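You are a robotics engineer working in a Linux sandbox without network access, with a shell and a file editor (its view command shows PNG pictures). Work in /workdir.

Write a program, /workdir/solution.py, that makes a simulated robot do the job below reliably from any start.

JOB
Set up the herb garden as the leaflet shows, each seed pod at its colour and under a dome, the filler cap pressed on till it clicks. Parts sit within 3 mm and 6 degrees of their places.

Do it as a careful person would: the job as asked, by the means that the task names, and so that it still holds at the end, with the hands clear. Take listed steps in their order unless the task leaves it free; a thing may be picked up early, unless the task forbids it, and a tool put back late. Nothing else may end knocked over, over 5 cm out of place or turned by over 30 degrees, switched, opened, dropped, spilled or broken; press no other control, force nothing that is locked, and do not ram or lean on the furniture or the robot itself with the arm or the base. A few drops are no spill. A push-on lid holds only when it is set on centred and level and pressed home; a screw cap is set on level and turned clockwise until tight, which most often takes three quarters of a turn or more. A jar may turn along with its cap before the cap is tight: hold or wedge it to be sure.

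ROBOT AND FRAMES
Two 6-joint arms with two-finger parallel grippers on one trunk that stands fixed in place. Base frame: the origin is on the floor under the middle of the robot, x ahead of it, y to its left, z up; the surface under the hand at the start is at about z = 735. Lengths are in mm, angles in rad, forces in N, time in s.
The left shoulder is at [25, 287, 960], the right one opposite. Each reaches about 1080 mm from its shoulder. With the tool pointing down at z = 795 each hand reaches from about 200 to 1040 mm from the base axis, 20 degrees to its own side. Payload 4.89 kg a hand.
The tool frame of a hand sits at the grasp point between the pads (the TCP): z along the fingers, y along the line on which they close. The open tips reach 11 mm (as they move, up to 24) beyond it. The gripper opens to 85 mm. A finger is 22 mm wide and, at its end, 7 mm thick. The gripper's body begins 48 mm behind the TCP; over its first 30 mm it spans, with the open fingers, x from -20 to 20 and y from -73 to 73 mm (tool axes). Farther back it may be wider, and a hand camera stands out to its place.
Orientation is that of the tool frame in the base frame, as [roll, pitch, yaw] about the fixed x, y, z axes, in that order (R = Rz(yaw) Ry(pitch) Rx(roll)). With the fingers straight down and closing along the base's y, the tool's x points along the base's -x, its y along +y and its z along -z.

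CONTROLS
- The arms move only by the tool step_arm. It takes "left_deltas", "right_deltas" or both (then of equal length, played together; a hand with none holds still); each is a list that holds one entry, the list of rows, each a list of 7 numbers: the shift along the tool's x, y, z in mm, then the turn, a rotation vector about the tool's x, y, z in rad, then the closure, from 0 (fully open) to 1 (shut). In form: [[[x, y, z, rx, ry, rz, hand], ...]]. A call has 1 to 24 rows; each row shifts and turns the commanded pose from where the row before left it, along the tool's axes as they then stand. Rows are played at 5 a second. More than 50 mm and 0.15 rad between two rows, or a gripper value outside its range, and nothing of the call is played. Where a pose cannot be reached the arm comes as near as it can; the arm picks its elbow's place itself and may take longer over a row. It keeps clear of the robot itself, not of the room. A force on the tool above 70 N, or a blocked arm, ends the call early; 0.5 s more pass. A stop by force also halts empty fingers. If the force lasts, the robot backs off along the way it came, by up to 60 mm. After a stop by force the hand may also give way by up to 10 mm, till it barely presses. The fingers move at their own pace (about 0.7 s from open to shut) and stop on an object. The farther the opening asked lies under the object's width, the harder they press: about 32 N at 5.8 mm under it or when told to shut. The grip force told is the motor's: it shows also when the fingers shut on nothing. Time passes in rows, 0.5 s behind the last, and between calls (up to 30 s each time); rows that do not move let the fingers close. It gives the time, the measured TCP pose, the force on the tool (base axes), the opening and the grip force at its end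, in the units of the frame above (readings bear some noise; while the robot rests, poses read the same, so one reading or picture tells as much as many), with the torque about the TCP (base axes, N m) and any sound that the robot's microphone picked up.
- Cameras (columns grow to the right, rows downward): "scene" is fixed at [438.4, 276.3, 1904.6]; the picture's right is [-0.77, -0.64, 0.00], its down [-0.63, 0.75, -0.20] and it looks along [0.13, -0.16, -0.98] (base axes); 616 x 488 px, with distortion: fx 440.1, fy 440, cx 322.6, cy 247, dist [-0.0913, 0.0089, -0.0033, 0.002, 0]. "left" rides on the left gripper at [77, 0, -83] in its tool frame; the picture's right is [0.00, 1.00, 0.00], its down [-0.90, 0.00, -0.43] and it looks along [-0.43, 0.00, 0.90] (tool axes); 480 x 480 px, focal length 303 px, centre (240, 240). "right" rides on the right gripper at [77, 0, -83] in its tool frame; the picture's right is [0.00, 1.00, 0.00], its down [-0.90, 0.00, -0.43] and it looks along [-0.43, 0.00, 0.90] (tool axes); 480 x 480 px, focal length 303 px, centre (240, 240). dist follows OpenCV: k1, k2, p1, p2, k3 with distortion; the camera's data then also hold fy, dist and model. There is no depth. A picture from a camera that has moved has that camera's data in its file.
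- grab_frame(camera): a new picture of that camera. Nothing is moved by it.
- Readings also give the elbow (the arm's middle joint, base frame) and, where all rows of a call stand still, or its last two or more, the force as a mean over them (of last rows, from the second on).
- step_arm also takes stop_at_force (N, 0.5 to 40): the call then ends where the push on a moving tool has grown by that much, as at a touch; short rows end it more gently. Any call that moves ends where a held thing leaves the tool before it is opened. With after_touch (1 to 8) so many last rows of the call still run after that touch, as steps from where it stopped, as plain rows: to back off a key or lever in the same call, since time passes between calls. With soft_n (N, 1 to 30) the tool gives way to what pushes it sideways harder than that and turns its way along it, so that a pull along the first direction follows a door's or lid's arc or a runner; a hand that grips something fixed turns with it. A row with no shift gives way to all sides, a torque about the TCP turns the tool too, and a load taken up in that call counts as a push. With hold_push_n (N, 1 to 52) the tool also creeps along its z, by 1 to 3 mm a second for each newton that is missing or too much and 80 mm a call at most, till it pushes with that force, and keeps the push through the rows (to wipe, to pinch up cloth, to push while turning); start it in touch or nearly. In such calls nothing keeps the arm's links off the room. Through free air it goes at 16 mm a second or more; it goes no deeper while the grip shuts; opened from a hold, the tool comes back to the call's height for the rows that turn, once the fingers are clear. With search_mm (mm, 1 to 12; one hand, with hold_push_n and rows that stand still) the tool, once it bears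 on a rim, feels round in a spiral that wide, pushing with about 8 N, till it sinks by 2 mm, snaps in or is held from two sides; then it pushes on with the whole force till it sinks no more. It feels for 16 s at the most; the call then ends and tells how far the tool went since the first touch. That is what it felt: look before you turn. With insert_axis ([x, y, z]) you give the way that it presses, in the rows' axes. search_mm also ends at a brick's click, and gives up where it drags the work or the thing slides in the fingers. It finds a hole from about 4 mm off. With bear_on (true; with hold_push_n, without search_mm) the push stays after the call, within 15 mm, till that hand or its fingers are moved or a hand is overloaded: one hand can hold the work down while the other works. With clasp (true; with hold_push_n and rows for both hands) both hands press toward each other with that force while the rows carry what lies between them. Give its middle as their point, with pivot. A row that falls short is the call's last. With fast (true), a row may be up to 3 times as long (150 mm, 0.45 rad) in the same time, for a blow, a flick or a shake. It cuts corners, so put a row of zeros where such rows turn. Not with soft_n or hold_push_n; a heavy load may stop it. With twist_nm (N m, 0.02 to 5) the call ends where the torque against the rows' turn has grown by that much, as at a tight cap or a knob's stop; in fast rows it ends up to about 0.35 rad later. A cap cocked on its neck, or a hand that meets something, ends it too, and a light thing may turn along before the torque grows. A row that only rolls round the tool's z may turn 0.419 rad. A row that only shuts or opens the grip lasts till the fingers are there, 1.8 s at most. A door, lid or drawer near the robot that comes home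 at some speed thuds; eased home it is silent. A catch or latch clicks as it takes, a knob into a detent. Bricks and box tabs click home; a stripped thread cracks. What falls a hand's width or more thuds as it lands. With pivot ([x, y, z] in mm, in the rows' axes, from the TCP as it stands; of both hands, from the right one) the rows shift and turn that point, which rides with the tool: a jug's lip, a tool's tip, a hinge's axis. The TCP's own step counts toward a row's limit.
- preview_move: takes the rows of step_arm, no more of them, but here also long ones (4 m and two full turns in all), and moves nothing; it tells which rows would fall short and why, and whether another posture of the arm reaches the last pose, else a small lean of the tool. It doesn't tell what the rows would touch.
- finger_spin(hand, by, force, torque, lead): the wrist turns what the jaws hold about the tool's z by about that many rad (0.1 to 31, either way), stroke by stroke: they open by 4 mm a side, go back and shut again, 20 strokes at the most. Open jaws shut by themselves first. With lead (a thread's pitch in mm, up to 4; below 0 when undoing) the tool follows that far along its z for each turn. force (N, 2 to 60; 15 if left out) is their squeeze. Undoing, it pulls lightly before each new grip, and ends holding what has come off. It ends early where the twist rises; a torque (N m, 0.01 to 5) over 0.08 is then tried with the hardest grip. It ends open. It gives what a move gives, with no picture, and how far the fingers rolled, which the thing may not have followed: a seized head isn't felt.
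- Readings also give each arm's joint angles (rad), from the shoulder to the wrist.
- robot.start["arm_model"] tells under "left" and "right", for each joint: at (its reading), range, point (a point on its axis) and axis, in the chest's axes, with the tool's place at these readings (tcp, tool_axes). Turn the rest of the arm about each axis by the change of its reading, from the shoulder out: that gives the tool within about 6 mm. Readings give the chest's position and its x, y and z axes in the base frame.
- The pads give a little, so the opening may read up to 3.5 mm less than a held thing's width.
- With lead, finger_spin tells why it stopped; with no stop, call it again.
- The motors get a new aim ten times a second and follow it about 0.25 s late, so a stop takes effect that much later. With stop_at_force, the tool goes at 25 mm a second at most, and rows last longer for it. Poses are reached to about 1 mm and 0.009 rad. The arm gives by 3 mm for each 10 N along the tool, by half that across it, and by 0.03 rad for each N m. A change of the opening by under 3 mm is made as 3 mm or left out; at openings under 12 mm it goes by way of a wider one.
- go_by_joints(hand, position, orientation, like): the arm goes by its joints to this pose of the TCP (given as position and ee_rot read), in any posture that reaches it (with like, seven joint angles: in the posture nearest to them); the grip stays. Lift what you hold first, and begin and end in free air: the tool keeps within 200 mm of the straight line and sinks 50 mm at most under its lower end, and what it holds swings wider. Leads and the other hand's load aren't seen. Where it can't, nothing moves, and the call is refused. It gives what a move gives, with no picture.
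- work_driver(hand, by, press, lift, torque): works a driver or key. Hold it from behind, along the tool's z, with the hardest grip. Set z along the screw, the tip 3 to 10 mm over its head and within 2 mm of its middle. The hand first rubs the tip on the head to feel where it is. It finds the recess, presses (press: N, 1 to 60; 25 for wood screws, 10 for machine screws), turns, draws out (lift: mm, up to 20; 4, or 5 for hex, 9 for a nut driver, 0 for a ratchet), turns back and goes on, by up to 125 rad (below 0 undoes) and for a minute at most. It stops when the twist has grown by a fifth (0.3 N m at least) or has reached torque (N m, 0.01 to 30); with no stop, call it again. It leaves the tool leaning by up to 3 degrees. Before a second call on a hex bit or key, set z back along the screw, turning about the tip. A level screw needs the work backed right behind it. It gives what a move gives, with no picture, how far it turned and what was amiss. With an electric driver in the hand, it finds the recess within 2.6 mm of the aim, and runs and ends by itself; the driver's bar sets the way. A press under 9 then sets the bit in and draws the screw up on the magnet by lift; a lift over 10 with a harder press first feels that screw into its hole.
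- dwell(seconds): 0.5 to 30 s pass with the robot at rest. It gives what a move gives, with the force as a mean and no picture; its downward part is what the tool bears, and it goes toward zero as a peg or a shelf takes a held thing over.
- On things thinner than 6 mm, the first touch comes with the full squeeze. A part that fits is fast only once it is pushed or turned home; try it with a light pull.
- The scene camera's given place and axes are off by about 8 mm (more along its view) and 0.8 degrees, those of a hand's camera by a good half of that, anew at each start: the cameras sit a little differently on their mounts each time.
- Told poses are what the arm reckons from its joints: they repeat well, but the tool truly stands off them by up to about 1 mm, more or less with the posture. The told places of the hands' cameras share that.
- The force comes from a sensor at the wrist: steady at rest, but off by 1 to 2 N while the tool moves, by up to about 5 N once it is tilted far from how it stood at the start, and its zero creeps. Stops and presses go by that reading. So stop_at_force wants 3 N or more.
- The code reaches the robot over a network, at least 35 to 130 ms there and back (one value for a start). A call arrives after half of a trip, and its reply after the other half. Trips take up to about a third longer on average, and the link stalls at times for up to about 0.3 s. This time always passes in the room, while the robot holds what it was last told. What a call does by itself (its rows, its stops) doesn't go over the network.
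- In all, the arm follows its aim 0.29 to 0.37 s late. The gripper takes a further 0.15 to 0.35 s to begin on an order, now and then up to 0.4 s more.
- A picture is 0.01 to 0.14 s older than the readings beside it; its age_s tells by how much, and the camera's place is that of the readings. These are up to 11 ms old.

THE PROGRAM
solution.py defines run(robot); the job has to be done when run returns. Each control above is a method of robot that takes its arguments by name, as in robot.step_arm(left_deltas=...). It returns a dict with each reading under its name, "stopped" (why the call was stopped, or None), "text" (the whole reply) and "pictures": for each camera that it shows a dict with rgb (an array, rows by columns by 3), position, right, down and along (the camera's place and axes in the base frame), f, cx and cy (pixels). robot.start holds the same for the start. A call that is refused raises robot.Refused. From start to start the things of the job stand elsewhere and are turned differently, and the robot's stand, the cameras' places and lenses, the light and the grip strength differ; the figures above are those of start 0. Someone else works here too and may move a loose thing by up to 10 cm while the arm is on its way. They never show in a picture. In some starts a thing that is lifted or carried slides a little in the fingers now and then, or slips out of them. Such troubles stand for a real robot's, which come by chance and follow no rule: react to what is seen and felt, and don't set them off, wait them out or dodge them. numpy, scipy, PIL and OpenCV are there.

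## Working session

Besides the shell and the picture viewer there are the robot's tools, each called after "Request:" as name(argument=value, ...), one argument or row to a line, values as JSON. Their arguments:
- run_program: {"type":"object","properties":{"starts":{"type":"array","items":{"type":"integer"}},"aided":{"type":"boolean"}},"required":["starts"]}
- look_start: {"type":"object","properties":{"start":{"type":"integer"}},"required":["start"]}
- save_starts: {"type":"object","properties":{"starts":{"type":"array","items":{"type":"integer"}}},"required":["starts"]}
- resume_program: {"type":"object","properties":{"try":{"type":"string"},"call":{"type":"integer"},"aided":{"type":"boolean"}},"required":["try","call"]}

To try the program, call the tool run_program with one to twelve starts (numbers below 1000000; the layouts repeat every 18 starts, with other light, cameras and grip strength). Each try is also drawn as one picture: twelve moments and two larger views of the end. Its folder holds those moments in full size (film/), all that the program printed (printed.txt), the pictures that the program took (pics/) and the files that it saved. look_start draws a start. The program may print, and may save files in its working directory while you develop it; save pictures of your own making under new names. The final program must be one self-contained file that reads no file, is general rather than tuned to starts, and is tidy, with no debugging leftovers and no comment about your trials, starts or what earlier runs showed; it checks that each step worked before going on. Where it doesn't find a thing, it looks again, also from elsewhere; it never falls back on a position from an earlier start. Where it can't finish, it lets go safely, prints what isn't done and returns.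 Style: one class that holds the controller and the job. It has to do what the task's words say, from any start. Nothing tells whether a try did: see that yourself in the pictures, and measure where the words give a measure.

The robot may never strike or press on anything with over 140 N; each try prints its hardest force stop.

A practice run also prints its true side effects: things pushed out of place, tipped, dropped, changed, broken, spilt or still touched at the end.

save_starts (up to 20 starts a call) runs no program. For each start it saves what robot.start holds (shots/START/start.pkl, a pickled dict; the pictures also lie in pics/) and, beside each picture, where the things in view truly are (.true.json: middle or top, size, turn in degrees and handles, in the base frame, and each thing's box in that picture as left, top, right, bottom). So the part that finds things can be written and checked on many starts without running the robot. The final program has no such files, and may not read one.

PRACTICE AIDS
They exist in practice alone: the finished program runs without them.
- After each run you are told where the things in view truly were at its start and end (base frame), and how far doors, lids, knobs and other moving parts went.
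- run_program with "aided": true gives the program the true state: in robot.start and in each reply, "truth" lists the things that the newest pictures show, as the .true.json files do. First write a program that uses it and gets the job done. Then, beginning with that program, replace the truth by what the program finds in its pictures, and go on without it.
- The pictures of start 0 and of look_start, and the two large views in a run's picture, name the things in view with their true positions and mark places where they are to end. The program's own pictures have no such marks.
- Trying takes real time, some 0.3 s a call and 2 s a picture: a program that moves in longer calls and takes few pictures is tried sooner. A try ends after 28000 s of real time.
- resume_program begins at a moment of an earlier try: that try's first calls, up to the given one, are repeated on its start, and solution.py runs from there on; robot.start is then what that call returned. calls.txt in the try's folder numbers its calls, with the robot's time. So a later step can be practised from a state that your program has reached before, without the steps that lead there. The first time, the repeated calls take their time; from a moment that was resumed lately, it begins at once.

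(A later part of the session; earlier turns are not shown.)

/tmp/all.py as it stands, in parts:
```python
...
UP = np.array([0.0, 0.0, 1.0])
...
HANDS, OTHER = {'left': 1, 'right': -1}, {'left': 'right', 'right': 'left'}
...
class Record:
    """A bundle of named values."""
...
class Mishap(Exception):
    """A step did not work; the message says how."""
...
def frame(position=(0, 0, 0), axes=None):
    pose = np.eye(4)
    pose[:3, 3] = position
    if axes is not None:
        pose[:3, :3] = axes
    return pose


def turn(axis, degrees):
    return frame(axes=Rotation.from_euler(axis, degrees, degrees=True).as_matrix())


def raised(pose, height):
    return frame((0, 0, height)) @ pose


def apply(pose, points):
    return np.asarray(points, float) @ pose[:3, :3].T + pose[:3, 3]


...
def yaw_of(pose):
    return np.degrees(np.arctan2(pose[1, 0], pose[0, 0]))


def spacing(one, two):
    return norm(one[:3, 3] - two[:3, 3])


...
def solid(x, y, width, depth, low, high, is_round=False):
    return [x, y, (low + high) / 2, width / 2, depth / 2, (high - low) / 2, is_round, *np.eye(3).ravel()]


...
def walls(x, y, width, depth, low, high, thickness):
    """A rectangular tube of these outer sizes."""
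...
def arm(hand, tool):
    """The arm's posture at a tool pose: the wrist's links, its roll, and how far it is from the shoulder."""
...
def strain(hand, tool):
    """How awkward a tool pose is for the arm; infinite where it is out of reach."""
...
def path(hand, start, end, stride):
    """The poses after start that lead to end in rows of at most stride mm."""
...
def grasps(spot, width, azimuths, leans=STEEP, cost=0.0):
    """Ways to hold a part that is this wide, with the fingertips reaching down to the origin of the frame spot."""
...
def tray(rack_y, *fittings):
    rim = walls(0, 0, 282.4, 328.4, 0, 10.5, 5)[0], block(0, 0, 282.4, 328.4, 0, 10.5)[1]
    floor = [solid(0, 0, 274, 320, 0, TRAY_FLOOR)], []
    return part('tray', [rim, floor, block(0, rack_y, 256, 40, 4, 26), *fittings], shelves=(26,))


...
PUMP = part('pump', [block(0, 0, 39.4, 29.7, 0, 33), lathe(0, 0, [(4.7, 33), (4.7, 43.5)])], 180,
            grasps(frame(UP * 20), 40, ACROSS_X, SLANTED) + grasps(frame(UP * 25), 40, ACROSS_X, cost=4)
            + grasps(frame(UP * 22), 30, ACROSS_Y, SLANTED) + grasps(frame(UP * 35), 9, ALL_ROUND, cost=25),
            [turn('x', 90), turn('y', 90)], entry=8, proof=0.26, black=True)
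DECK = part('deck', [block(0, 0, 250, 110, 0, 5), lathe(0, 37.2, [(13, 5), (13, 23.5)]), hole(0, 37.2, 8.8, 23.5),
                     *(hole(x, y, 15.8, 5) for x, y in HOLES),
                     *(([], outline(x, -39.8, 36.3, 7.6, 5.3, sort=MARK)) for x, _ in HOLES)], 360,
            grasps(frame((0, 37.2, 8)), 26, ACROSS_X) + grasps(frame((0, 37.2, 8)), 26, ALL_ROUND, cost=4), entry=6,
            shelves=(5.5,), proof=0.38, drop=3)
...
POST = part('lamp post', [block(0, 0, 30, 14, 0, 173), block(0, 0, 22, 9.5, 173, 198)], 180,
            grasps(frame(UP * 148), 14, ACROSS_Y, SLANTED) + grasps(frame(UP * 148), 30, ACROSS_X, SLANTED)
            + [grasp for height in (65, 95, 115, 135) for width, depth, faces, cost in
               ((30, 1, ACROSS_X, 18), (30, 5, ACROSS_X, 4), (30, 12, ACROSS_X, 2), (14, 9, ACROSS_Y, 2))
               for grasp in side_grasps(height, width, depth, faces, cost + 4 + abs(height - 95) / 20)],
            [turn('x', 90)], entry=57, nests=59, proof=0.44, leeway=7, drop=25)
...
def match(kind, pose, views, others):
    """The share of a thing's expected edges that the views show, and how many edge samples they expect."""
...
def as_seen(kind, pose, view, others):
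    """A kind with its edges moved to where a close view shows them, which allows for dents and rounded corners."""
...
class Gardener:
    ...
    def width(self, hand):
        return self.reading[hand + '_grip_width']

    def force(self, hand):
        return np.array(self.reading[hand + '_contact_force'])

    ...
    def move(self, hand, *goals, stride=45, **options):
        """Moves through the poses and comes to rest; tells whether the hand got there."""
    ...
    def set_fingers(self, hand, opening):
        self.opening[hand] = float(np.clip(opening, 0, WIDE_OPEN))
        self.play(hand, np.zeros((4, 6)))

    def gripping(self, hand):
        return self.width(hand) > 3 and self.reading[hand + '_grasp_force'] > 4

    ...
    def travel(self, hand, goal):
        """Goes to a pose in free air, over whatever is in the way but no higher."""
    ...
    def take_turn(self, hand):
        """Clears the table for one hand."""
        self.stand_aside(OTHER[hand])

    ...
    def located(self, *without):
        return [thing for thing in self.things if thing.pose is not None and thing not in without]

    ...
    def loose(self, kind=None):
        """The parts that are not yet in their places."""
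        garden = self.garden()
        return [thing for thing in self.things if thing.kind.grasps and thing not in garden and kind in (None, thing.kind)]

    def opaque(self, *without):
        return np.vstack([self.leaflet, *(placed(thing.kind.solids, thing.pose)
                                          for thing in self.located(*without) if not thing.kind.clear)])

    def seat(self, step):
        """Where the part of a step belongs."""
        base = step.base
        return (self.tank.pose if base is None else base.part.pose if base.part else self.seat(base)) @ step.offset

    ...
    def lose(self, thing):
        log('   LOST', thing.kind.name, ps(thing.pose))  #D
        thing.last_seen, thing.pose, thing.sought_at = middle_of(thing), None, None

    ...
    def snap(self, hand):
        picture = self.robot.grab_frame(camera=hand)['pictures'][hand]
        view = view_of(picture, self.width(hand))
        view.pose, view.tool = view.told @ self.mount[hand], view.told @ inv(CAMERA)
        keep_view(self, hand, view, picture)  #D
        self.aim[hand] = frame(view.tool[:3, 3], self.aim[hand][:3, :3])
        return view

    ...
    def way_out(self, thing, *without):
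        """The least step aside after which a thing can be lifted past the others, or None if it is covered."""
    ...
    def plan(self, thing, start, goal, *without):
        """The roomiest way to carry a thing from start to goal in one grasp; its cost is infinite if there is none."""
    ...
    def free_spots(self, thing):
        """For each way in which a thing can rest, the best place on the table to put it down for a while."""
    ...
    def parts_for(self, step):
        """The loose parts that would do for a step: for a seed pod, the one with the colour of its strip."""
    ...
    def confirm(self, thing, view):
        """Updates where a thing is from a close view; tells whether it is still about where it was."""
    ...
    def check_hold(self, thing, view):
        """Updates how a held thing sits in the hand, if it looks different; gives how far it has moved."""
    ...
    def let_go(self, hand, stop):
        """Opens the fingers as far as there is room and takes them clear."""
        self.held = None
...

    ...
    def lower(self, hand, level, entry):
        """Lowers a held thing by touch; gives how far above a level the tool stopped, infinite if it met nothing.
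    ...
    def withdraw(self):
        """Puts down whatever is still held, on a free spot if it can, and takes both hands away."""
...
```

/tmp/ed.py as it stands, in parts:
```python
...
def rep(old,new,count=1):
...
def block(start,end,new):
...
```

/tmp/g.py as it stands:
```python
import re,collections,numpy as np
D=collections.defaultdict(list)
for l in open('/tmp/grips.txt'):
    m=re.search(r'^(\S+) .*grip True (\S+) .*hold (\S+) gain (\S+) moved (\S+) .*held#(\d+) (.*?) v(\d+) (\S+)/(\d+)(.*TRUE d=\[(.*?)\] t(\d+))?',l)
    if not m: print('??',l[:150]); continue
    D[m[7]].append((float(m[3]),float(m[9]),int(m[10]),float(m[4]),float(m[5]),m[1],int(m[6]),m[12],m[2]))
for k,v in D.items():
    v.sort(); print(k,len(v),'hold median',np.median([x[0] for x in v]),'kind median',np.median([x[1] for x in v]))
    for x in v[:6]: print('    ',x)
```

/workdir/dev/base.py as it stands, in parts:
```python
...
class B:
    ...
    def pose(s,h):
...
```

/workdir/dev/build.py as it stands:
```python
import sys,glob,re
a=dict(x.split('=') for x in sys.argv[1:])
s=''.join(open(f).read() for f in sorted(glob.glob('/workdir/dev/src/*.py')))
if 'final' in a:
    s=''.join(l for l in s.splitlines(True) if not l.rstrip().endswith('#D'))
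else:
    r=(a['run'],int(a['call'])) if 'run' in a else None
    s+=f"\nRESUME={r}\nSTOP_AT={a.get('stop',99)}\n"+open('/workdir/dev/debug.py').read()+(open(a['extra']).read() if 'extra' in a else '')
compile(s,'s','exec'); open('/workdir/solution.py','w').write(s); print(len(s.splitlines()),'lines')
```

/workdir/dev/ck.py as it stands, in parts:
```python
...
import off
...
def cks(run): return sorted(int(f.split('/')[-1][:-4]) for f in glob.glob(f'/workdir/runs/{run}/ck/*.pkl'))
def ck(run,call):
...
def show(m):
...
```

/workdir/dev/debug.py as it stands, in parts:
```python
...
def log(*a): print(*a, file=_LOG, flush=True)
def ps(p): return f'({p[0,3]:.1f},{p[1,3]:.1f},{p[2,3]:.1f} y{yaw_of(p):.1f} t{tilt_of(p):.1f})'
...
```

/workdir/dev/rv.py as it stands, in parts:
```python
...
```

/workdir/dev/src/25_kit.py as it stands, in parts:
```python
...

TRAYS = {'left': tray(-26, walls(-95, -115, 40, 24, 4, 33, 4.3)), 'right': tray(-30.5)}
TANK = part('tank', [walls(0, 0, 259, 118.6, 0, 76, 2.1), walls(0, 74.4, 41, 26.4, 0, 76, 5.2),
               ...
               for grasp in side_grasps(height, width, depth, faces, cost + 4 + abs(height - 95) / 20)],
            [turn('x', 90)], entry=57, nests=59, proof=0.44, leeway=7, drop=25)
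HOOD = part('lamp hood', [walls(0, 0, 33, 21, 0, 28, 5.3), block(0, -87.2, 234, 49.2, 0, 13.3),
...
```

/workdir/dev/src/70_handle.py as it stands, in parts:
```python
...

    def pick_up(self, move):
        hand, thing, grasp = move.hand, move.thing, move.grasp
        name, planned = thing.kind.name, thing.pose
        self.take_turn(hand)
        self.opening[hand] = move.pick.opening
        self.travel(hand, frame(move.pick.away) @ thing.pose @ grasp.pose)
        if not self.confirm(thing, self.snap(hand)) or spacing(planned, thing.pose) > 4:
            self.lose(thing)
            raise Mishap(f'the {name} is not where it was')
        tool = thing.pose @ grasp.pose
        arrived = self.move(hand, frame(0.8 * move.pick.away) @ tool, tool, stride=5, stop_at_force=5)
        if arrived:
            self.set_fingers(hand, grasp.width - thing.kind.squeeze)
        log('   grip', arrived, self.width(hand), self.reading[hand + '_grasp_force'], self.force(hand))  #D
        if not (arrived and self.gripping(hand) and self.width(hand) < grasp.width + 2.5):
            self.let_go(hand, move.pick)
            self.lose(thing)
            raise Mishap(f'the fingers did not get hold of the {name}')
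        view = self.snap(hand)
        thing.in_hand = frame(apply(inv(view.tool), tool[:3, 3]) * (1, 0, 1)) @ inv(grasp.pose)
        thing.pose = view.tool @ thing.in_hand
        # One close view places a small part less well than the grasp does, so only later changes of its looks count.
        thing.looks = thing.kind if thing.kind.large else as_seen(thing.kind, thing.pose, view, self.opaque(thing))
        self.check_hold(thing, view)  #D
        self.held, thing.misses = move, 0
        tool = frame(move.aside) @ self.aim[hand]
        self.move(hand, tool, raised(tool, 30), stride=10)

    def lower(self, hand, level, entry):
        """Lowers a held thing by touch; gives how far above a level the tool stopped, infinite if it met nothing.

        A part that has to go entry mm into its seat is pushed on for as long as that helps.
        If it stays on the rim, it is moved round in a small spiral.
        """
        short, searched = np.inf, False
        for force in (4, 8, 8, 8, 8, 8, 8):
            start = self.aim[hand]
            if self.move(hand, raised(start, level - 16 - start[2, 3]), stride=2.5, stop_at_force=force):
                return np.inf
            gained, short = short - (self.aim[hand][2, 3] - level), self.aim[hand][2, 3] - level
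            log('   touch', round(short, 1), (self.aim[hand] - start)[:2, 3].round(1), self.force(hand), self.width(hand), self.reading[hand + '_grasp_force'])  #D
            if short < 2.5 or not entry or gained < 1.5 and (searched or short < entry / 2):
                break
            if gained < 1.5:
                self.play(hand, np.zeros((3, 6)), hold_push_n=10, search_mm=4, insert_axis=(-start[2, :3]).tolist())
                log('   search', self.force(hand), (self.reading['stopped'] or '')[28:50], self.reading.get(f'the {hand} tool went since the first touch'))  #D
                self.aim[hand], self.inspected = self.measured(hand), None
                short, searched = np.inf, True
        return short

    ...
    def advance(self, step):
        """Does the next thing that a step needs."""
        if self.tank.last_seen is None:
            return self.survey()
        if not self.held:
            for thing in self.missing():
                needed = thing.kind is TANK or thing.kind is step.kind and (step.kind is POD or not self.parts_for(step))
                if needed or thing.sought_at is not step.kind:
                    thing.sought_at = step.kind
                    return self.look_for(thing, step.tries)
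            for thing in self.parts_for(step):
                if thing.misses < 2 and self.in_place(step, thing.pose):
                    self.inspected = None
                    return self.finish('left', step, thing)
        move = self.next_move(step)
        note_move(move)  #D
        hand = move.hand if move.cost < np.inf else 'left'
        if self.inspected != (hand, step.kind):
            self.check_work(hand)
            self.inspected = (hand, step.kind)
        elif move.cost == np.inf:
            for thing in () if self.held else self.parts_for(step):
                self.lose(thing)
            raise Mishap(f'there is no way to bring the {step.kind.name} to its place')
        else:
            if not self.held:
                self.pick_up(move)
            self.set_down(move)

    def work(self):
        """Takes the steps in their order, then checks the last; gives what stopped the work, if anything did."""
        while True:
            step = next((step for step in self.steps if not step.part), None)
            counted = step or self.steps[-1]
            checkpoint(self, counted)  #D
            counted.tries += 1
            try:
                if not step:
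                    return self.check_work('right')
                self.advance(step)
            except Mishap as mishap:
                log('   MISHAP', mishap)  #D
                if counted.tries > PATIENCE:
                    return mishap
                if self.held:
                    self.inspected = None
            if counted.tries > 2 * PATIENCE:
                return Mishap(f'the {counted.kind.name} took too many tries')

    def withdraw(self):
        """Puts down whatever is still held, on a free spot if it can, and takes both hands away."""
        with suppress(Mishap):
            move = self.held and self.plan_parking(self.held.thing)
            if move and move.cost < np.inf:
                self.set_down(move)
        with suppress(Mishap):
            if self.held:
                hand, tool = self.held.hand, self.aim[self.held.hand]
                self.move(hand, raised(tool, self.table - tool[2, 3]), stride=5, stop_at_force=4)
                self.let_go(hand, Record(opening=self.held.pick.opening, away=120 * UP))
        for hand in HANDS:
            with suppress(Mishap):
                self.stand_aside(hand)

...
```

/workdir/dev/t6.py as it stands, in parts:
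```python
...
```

```bash
cd /workdir/dev; python rv.py 014_start15 3 v2 v3 v4 v5 v6 v31; cat > /tmp/h.py <<'E'
import sys; sys.path.insert(0,'/workdir/dev')
from ck import *
r='014_start15'; print(cks(r))
G=ck(r,cks(r)[5])
deck=G.loose(DECK)[0]; post=G.loose(POST)[0]; step=G.steps[1]
print([ (t.kind.name,ps(t.pose)) for t in G.located() if t.kind in (DECK,POST,PUMP)])
print('way out deck',G.way_out(deck),'post',G.way_out(post))
print('deck',show(G.plan(deck,deck.pose,G.seat(step))))
for o in G.loose():
    if o is not deck and o.pose is not None and o.pose[1,3]>0: print(o.kind.name,ps(o.pose),show(G.plan(deck,deck.pose,G.seat(step),o)))
print('all',show(G.plan(deck,deck.pose,G.seat(step),*[o for o in G.loose() if o is not deck])))
for hand in HANDS:
  for g in DECK.grasps[:10]:
    a,b=deck.pose@g.pose,G.seat(step)@g.pose
    print(hand,round(yaw_of(a)),round(strain(hand,a),1),round(strain(hand,b),1),round(arm(hand,a).stretch),round(arm(hand,b).stretch),round(arm(hand,a).roll,2),round(arm(hand,b).roll,2))
E
python /tmp/h.py
```

```text
[0, 32, 39, 49, 66, 73, 83, 93, 103, 113, 123, 133]
[('pump', '(452.6,-60.4,744.3 y-80.3 t0.0)'), ('lamp post', '(346.4,311.1,775.6 y31.5 t89.7)')]Traceback (most recent call last):
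  File "/tmp/h.py", line 7, in <module>
    print('way out deck',G.way_out(deck),'post',G.way_out(post))
                         ~~~~~~~~~^^^^^^
  File "/tmp/all.py", line 1243, in way_out
    own, points = placed(thing.kind.solids, thing.pose), apply(thing.pose, thing.kind.points)
                  ~~~~~~^^^^^^^^^^^^^^^^^^^^^^^^^^^^^^^
  File "/tmp/all.py", line 179, in placed
    axes = pose[:3, :3] @ solids[:, 7:].reshape(-1, 3, 3)
           ~~~~^^^^^^^^
TypeError: 'NoneType' object is not subscriptable
```

View /tmp/m.png

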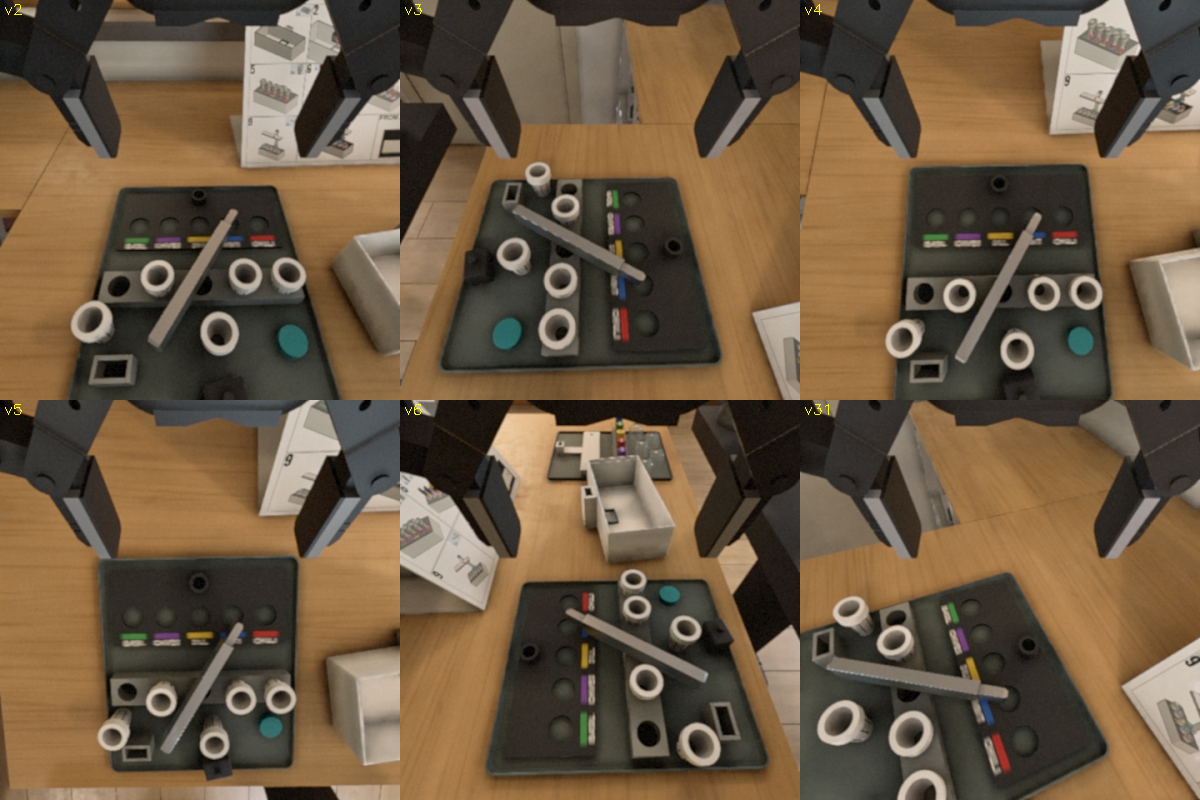

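```bash
cd /workdir/dev; cat > /tmp/h.py <<'E'
import sys; sys.path.insert(0,'/workdir/dev')
from ck import *
r='014_start15'
G=ck(r,73)
deck=G.loose(DECK)[0]; post=G.loose(POST)[0]; step=G.steps[1]
print('way out deck',G.way_out(deck),'post',G.way_out(post))
print('deck w/o post',show(G.plan(deck,deck.pose,G.seat(step),post)))
seat=G.seat(G.steps[18])
print('post direct',show(G.plan(post,post.pose,seat)))
for spot in G.free_spots(post):
    m=G.plan(post,post.pose,spot); print(ps(spot),show(m),'| onward',G.plan(post,spot,seat).cost)
print(G.leaflet)
E
python /tmp/h.py; cat t7.py
```

```text
from t6 import *
Gardener.parts_for=lambda self,step:self.loose(step.kind)[:1] if step.kind is POD else self.loose(step.kind)
for s in map(int,sys.argv[1:]):
    G=world(s); out=f'== {s} '; t=time.time()
    for st in G.steps:
        for k in range(4):
            m=G.next_move(st)
            if m.cost==np.inf: out+=f'\n  !! {st.kind.name} FAIL\n'; th=G.parts_for(st)[0]; th.pose=G.seat(st); st.part=th; break
            a,b=(angle_between((p@m.grasp.pose)[:3,2],-UP) for p in (m.thing.pose,m.goal))
            if m.step and m.cost<16: out+=f'{m.cost:.0f} '
            else: out+=f'[{m.thing.kind.name[-4:]}{"" if m.step else " PARK"+ps(m.goal)} {m.hand[0]} c{m.cost:.0f} ({m.pick.cost:.0f},{m.place.cost:.0f}) w{m.grasp.width} l{a:.0f}/{b:.0f}] '
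            m.thing.pose=m.goal
            if m.step: m.thing.pose=G.seat(st); st.part=m.thing; break
    print(out,f'{time.time()-t:.0f}s',flush=True)Traceback (most recent call last):
  File "/tmp/h.py", line 6, in <module>
    print('way out deck',G.way_out(deck),'post',G.way_out(post))
                         ~~~~~~~~~^^^^^^
  File "/tmp/all.py", line 1243, in way_out
    own, points = placed(thing.kind.solids, thing.pose), apply(thing.pose, thing.kind.points)
                  ~~~~~~^^^^^^^^^^^^^^^^^^^^^^^^^^^^^^^
  File "/tmp/all.py", line 179, in placed
    axes = pose[:3, :3] @ solids[:, 7:].reshape(-1, 3, 3)
           ~~~~^^^^^^^^
TypeError: 'NoneType' object is not subscriptable
```

```bash
cd /workdir/dev; sed -i 's/ck(r,73)/ck(r,66)/' /tmp/h.py; python /tmp/h.py; cat t6.py
```

```text
way out deck None post [0. 0. 0.]
deck w/o post plan deck(536.3,263.1,738.9 y-89.1 t0.0) PARK(421.5,-65.7,805.7 y-80.8 t0.0) left c4 (2,2) w26 o42/42 lean 0/0
post direct plan lamp post(346.4,311.1,775.6 y31.5 t89.7) PARK(494.9,-53.8,754.4 y-80.8 t0.0) left c22 (11,11) w14 o30/30 lean 45/45
(590.0,59.0,742.0 y0.0 t90.0) no plan | onward 33.224182650637076
(500.0,90.0,742.0 y45.0 t90.0) no plan | onward 33.11594053451904
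(590.0,-139.0,742.0 y180.0 t90.0) no plan | onward 32.55077189947466
(640.0,-50.0,742.0 y-135.0 t90.0) no plan | onward 33.75439039063148
[[750.28 -26.56 873.46 229.34   7.   160.34   0.    -0.03  -0.86   0.5    1.    -0.03   0.02   0.     0.5    0.86]]
from off import *
import off
KN={**TRAYS,**{k.name:k for k in(TANK,PUMP,DECK,CAP,POT,POD,DOME,POST,HOOD)}}
def world(s):
    st=pickle.load(open(f'../shots/{s}/start.pkl','rb')); G=Gardener(Record(start=st))
    f=f'/tmp/w{s}.pkl'
    if not os.path.exists(f):
        W,pts,tr=load(s); L=[]; off.log=lambda *a: L.append(' '.join(a[1:])) if 0 else L.append(a[1][-4:]+str(a[3])) if a[0].strip()=='found' else L.append(str(a))
        t=time.time()
        G.take_stock(list(W.values()),{h:darkest_patch([W[f'o{h[0]}0'],W[f'o{h[0]}1']],(330,sg*320-230),(950,sg*320+230),735) for h,sg in HANDS.items()},pts)
        print(s,f'{time.time()-t:.0f}s',' '.join(l[:200] for l in L),flush=True)
        pickle.dump(([t.pose for t in G.things],G.leaflet),open(f,'wb'))
    P,G.leaflet=pickle.load(open(f,'rb'))
    for t,p in zip(G.things,P): t.last_seen=None if p is None else p[:3,3]
    for t,p in zip(G.things,P): t.pose=p
    return G
if __name__=='__main__':
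  for s in map(int,sys.argv[1:]):
    G=world(s); print('   missing',[t.kind.name for t in G.things if t.pose is None],[ps(inv(G.trays['left'].pose)@t.pose) for t in G.things if t.kind in(POST,PUMP) and t.pose is not None])
```

```bash
cd /workdir/dev; cp -r src /tmp/src_v4; cat >> /tmp/g.py <<'E'
print('---')
for k,v in D.items():
    for x in v:
        if x[3]>0.1 and x[4]>4: print(k,x)
E
python /tmp/g.py | sed -n '/---/,$p'; cat ed.py
```

```text
---
seed pod (0.39, 0.39, 28, 0.26, 12.6, '013_start11', 110, '5.2 1.8 8.7', '22.8')
lamp hood (0.13, 0.32, 92, 0.2, 15.7, '014_start17', 156, None, '32.9')
import glob
def rep(old,new,count=1):
    hits=[f for f in sorted(glob.glob('/workdir/dev/src/*.py'))+['/workdir/dev/debug.py'] if old in open(f).read()]
    n=sum(open(f).read().count(old) for f in hits)
    assert n==count,(n,old)
    for f in hits:
        s=open(f).read(); open(f,'w').write(s.replace(old,new))
def block(start,end,new):
    hits=[f for f in sorted(glob.glob('/workdir/dev/src/*.py')) if start in open(f).read()]
    assert len(hits)==1,(hits,start)
    s=open(hits[0]).read(); assert s.count(start)==1,start
    a=s.index(start); b=s.index(end,a+1) if end else len(s)
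    open(hits[0],'w').write(s[:a]+new+s[b:])
```

```bash
cd /workdir/dev; cat > /tmp/e.py <<'E'
import sys; sys.path.insert(0,'/workdir/dev')
from ed import *
rep("[turn('x', 90)], entry=57","[turn('x', 90), turn('y', 90)], entry=57")
rep("TRAYS = {'left': tray(-26, walls(-95, -115, 40, 24, 4, 33, 4.3)), 'right': tray(-30.5)}",
"""POST_STAND = [solid(-95, -115, 40, 24, 4, 33)], walls(-95, -115, 40, 24, 4, 33, 4.3)[1]
TRAYS = {'left': tray(-26, POST_STAND), 'right': tray(-30.5)}""")
block("    def pick_up(self, move):","    def lower(self",'''    def holds_as_planned(self, move, tool):
        """Whether the fingers, sent to this tool pose, have the thing as the grasp wants it, by feel and by sight."""
        hand, thing, kind = move.hand, move.thing, move.thing.kind
        if not self.gripping(hand) or self.width(hand) > move.grasp.width + 2.5:
            return False
        view, others = self.snap(hand), self.opaque(thing)
        thing.in_hand = frame(apply(inv(view.tool), tool[:3, 3]) * (1, 0, 1)) @ inv(move.grasp.pose)
        # One close view places a small part less well than the grasp does, so only later changes of its looks count.
        thing.looks = kind if kind.large else as_seen(kind, view.tool @ thing.in_hand, view, others)
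        moved = self.check_hold(thing, view)
        score, count = match(thing.looks, thing.pose, [view], others)
        return moved < 8 and (count < 25 or score > 0.9 * kind.proof)

    def pick_up(self, move):
        hand, thing, grasp = move.hand, move.thing, move.grasp
        name, planned = thing.kind.name, thing.pose
        self.take_turn(hand)
        self.opening[hand] = move.pick.opening
        self.travel(hand, frame(move.pick.away) @ thing.pose @ grasp.pose)
        if not self.confirm(thing, self.snap(hand)) or spacing(planned, thing.pose) > 4:
            self.lose(thing)
            raise Mishap(f'the {name} is not where it was')
        tool = thing.pose @ grasp.pose
        arrived = self.move(hand, frame(0.8 * move.pick.away) @ tool, tool, stride=5, stop_at_force=5)
        if arrived:
            self.set_fingers(hand, grasp.width - thing.kind.squeeze)
        log('   grip', arrived, self.width(hand), self.reading[hand + '_grasp_force'], self.force(hand))  #D
        if not (arrived and self.holds_as_planned(move, tool)):
            self.let_go(hand, move.pick)
            self.lose(thing)
            raise Mishap(f'the fingers did not get hold of the {name}')
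        self.held, thing.misses, move.origin = move, 0, frame(move.aside) @ self.aim[hand]
        self.move(hand, move.origin, raised(move.origin, 30), stride=10)

    def put_back(self, move):
        """Sets the held thing down where it was picked up."""
        self.take_turn(move.hand)
        self.travel(move.hand, raised(move.origin, 45))
        if self.lower(move.hand, move.origin[2, 3], 0) == np.inf:
            raise Mishap(f'the {move.thing.kind.name} could not be put back')
        self.let_go(move.hand, move.pick)
        self.lose(move.thing)

''')
rep("""            for thing in () if self.held else self.parts_for(step):
                self.lose(thing)
""","""            if self.held:
                self.put_back(self.held)
            for thing in self.parts_for(step):
                self.lose(thing)
""")
block("    def withdraw(self):","        for hand in HANDS:\n            with suppress",'''    def withdraw(self):
        """Puts back whatever is still held, or else sets it down where it is, and takes both hands away."""
        with suppress(Mishap):
            if self.held:
                self.put_back(self.held)
        with suppress(Mishap):
            if self.held:
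                hand, tool = self.held.hand, self.aim[self.held.hand]
                self.move(hand, raised(tool, self.table - tool[2, 3]), stride=5, stop_at_force=4)
                self.let_go(hand, Record(opening=self.held.pick.opening, away=120 * UP))
''')
E
python /tmp/e.py; python build.py; rm /tmp/w*.pkl; seq 0 12 | xargs -P2 -n1 python t6.py 2>&1 | grep -v "^[0-9]* [0-9]*s"; python /tmp/h.py
```

```text
1707 lines
   missing [] ['(-46.7,-121.5,4.0 y-94.5 t0.0)', '(0.9,-116.1,4.0 y157.7 t0.0)']
   missing [] ['(-74.8,-65.6,4.0 y-163.7 t0.0)', '(-130.1,-86.8,19.7 y82.6 t94.6)']
   missing [] ['(-5.9,-97.6,4.0 y-104.8 t0.0)', '(-72.0,-73.4,4.0 y163.4 t0.0)']
   missing [] ['(-23.4,-139.4,4.0 y-157.4 t0.0)', '(-35.5,-78.8,4.0 y179.3 t0.0)']
   missing [] ['(-12.3,-135.5,4.0 y95.6 t0.0)', '(-37.7,-111.3,31.7 y174.0 t89.6)']
   missing [] ['(-54.7,-85.6,4.0 y-107.6 t0.0)', '(-29.0,-181.9,16.1 y-112.9 t89.3)']
   missing [] ['(25.0,-137.2,4.0 y-177.3 t0.0)', '(-95.6,-91.3,4.0 y171.7 t0.0)']
   missing [] ['(0.5,-115.9,4.0 y-179.3 t0.0)', '(-57.8,-135.7,42.7 y-152.8 t93.9)']
   missing [] ['(-22.0,-132.5,4.0 y-121.6 t0.0)', '(-150.8,-58.5,-0.4 y-88.9 t0.0)']
   missing [] ['(13.0,-81.8,4.0 y176.6 t0.0)', '(-103.9,-93.7,32.7 y-138.9 t96.0)']
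   missing [] ['(-36.8,-122.4,4.0 y-168.8 t0.0)', '(-129.1,-129.8,4.0 y98.1 t0.0)']
   missing [] ['(-29.5,-120.5,4.0 y-169.0 t0.0)', '(-88.0,-75.3,22.8 y88.6 t95.9)']
   missing [] ['(19.9,-92.9,4.0 y-177.8 t0.0)', '(-26.7,-32.2,68.9 y-175.7 t106.5)']
way out deck None post [0. 0. 0.]
deck w/o post plan deck(536.3,263.1,738.9 y-89.1 t0.0) PARK(421.5,-65.7,805.7 y-80.8 t0.0) left c4 (2,2) w26 o42/42 lean 0/0
post direct plan lamp post(346.4,311.1,775.6 y31.5 t89.7) PARK(494.9,-53.8,754.4 y-80.8 t0.0) left c22 (11,11) w14 o30/30 lean 45/45
(590.0,59.0,742.0 y0.0 t90.0) no plan | onward 33.224182650637076
(500.0,90.0,742.0 y45.0 t90.0) no plan | onward 33.11594053451904
(590.0,-139.0,742.0 y180.0 t90.0) no plan | onward 32.55077189947466
(640.0,-50.0,742.0 y-135.0 t90.0) no plan | onward 33.75439039063148
(590.0,-139.0,750.0 y90.0 t90.0) plan lamp post(346.4,311.1,775.6 y31.5 t89.7) PARK(590.0,-139.0,750.0 y90.0 t90.0) left c11 (2,2) w14 o30/30 lean 1/0 | onward 25.904763147803166
(620.0,-50.0,750.0 y135.0 t90.0) plan lamp post(346.4,311.1,775.6 y31.5 t89.7) PARK(620.0,-50.0,750.0 y135.0 t90.0) left c15 (5,4) w14 o30/30 lean 12/12 | onward inf
(590.0,59.0,750.0 y-90.0 t90.0) plan lamp post(346.4,311.1,775.6 y31.5 t89.7) PARK(590.0,59.0,750.0 y-90.0 t90.0) left c10 (2,1) w14 o30/30 lean 1/0 | onward 26.6979992567946
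(480.0,90.0,750.0 y-45.0 t90.0) plan lamp post(346.4,311.1,775.6 y31.5 t89.7) PARK(480.0,90.0,750.0 y-45.0 t90.0) left c11 (2,1) w14 o30/30 lean 1/0 | onward 29.36000271546538
[[750.28 -26.56 873.46 229.34   7.   160.34   0.    -0.03  -0.86   0.5    1.    -0.03   0.02   0.     0.5    0.86]]
```

```bash
cd /workdir/dev; seq 0 12 | xargs -P2 -n1 python t7.py 2>&1 | cut -c1-420
```

```text
== 1 9 4 5 3 3 3 3 3 7 6 6 6 6 7 2 1 1 2 2 5  8s
== 0 7 5 12 3 3 3 3 3 7 6 6 6 6 6 1 3 2 2 [post l c33 (14,12) w30 l50/45] 4  8s
== 2 3 4 2 10 3 3 3 5 7 6 6 7 6 6 6 2 4 2 3 6  8s
== 3 [post PARK(570.0,-119.0,750.0 y90.0 t90.0) l c61 (12,14) w14 l45/45] 9 4 5 3 3 3 4 [ pot l c41 (27,13) w38 l55/45] 7 6 6 6 6 6 3 2 6 4 [post r c25 (14,12) w14 l45/45] 4  50s
== 4 [pump PARK(470.0,140.0,735.0 y45.0 t0.0) l c19 (1,1) w30 l0/0] 3 [post PARK(450.0,139.0,742.0 y0.0 t90.0) l c50 (1,3) w30 l0/0] 4 2 3 3 3 3 [ pot PARK(750.0,114.4,746.9 y90.0 t80.0) l c42 (3,2) w52 l9/10] [ pot l c20 (11,9) w38 l44/36] 7 6 6 6 6 7 2 2 1 2 [post l c32 (14,11) w30 l45/45] 4  46s
== 5 [pump l c18 (10,3) w40 l24/24] 5 3 3 3 3 3 4 7 6 6 7 6 6 3 2 3 1 [post l c22 (11,11) w30 l44/45] 6  7s
== 6 5 4 2 3 4 5 3 3 7 6 6 6 6 6 2 2 2 1 2 4  8s
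== 7 6 4 6 3 6 3 3 3 7 6 6 6 6 7 2 3 4 7 [post l c24 (13,11) w30 l49/45] 5  7s
== 8 12 4 7 7 3 3 5 3 7 6 6 6 6 6 4 3 1 1 2 4  7s
== 9 3 4 5 3 3 3 3 3 7 6 6 6 6 5 1 2 1 1 [post l c45 (21,16) w30 l56/54] 4  12s
== 11 8 4 8 5 3 3 3 4 7 6 6 6 6 6 6 2 2 3 [post l c34 (15,11) w30 l51/45] 5  7s
== 10 [pump l c23 (14,5) w40 l24/24] 4 [ pot PARK(530.0,-100.0,735.0 y-15.0 t0.0) l c12 (1,1) w38 l0/0] 8 5 5 5 5 3 7 6 6 6 6 11 4 7 8 10 6 4  25s
== 12 3 [post PARK(550.0,139.0,742.0 y0.0 t90.0) l c49 (1,4) w30 l5/12] 4 5 3 3 3 3 3 7 6 6 6 6 6 2 2 2 2 [post l c32 (14,11) w30 l45/45] 4  19s
```

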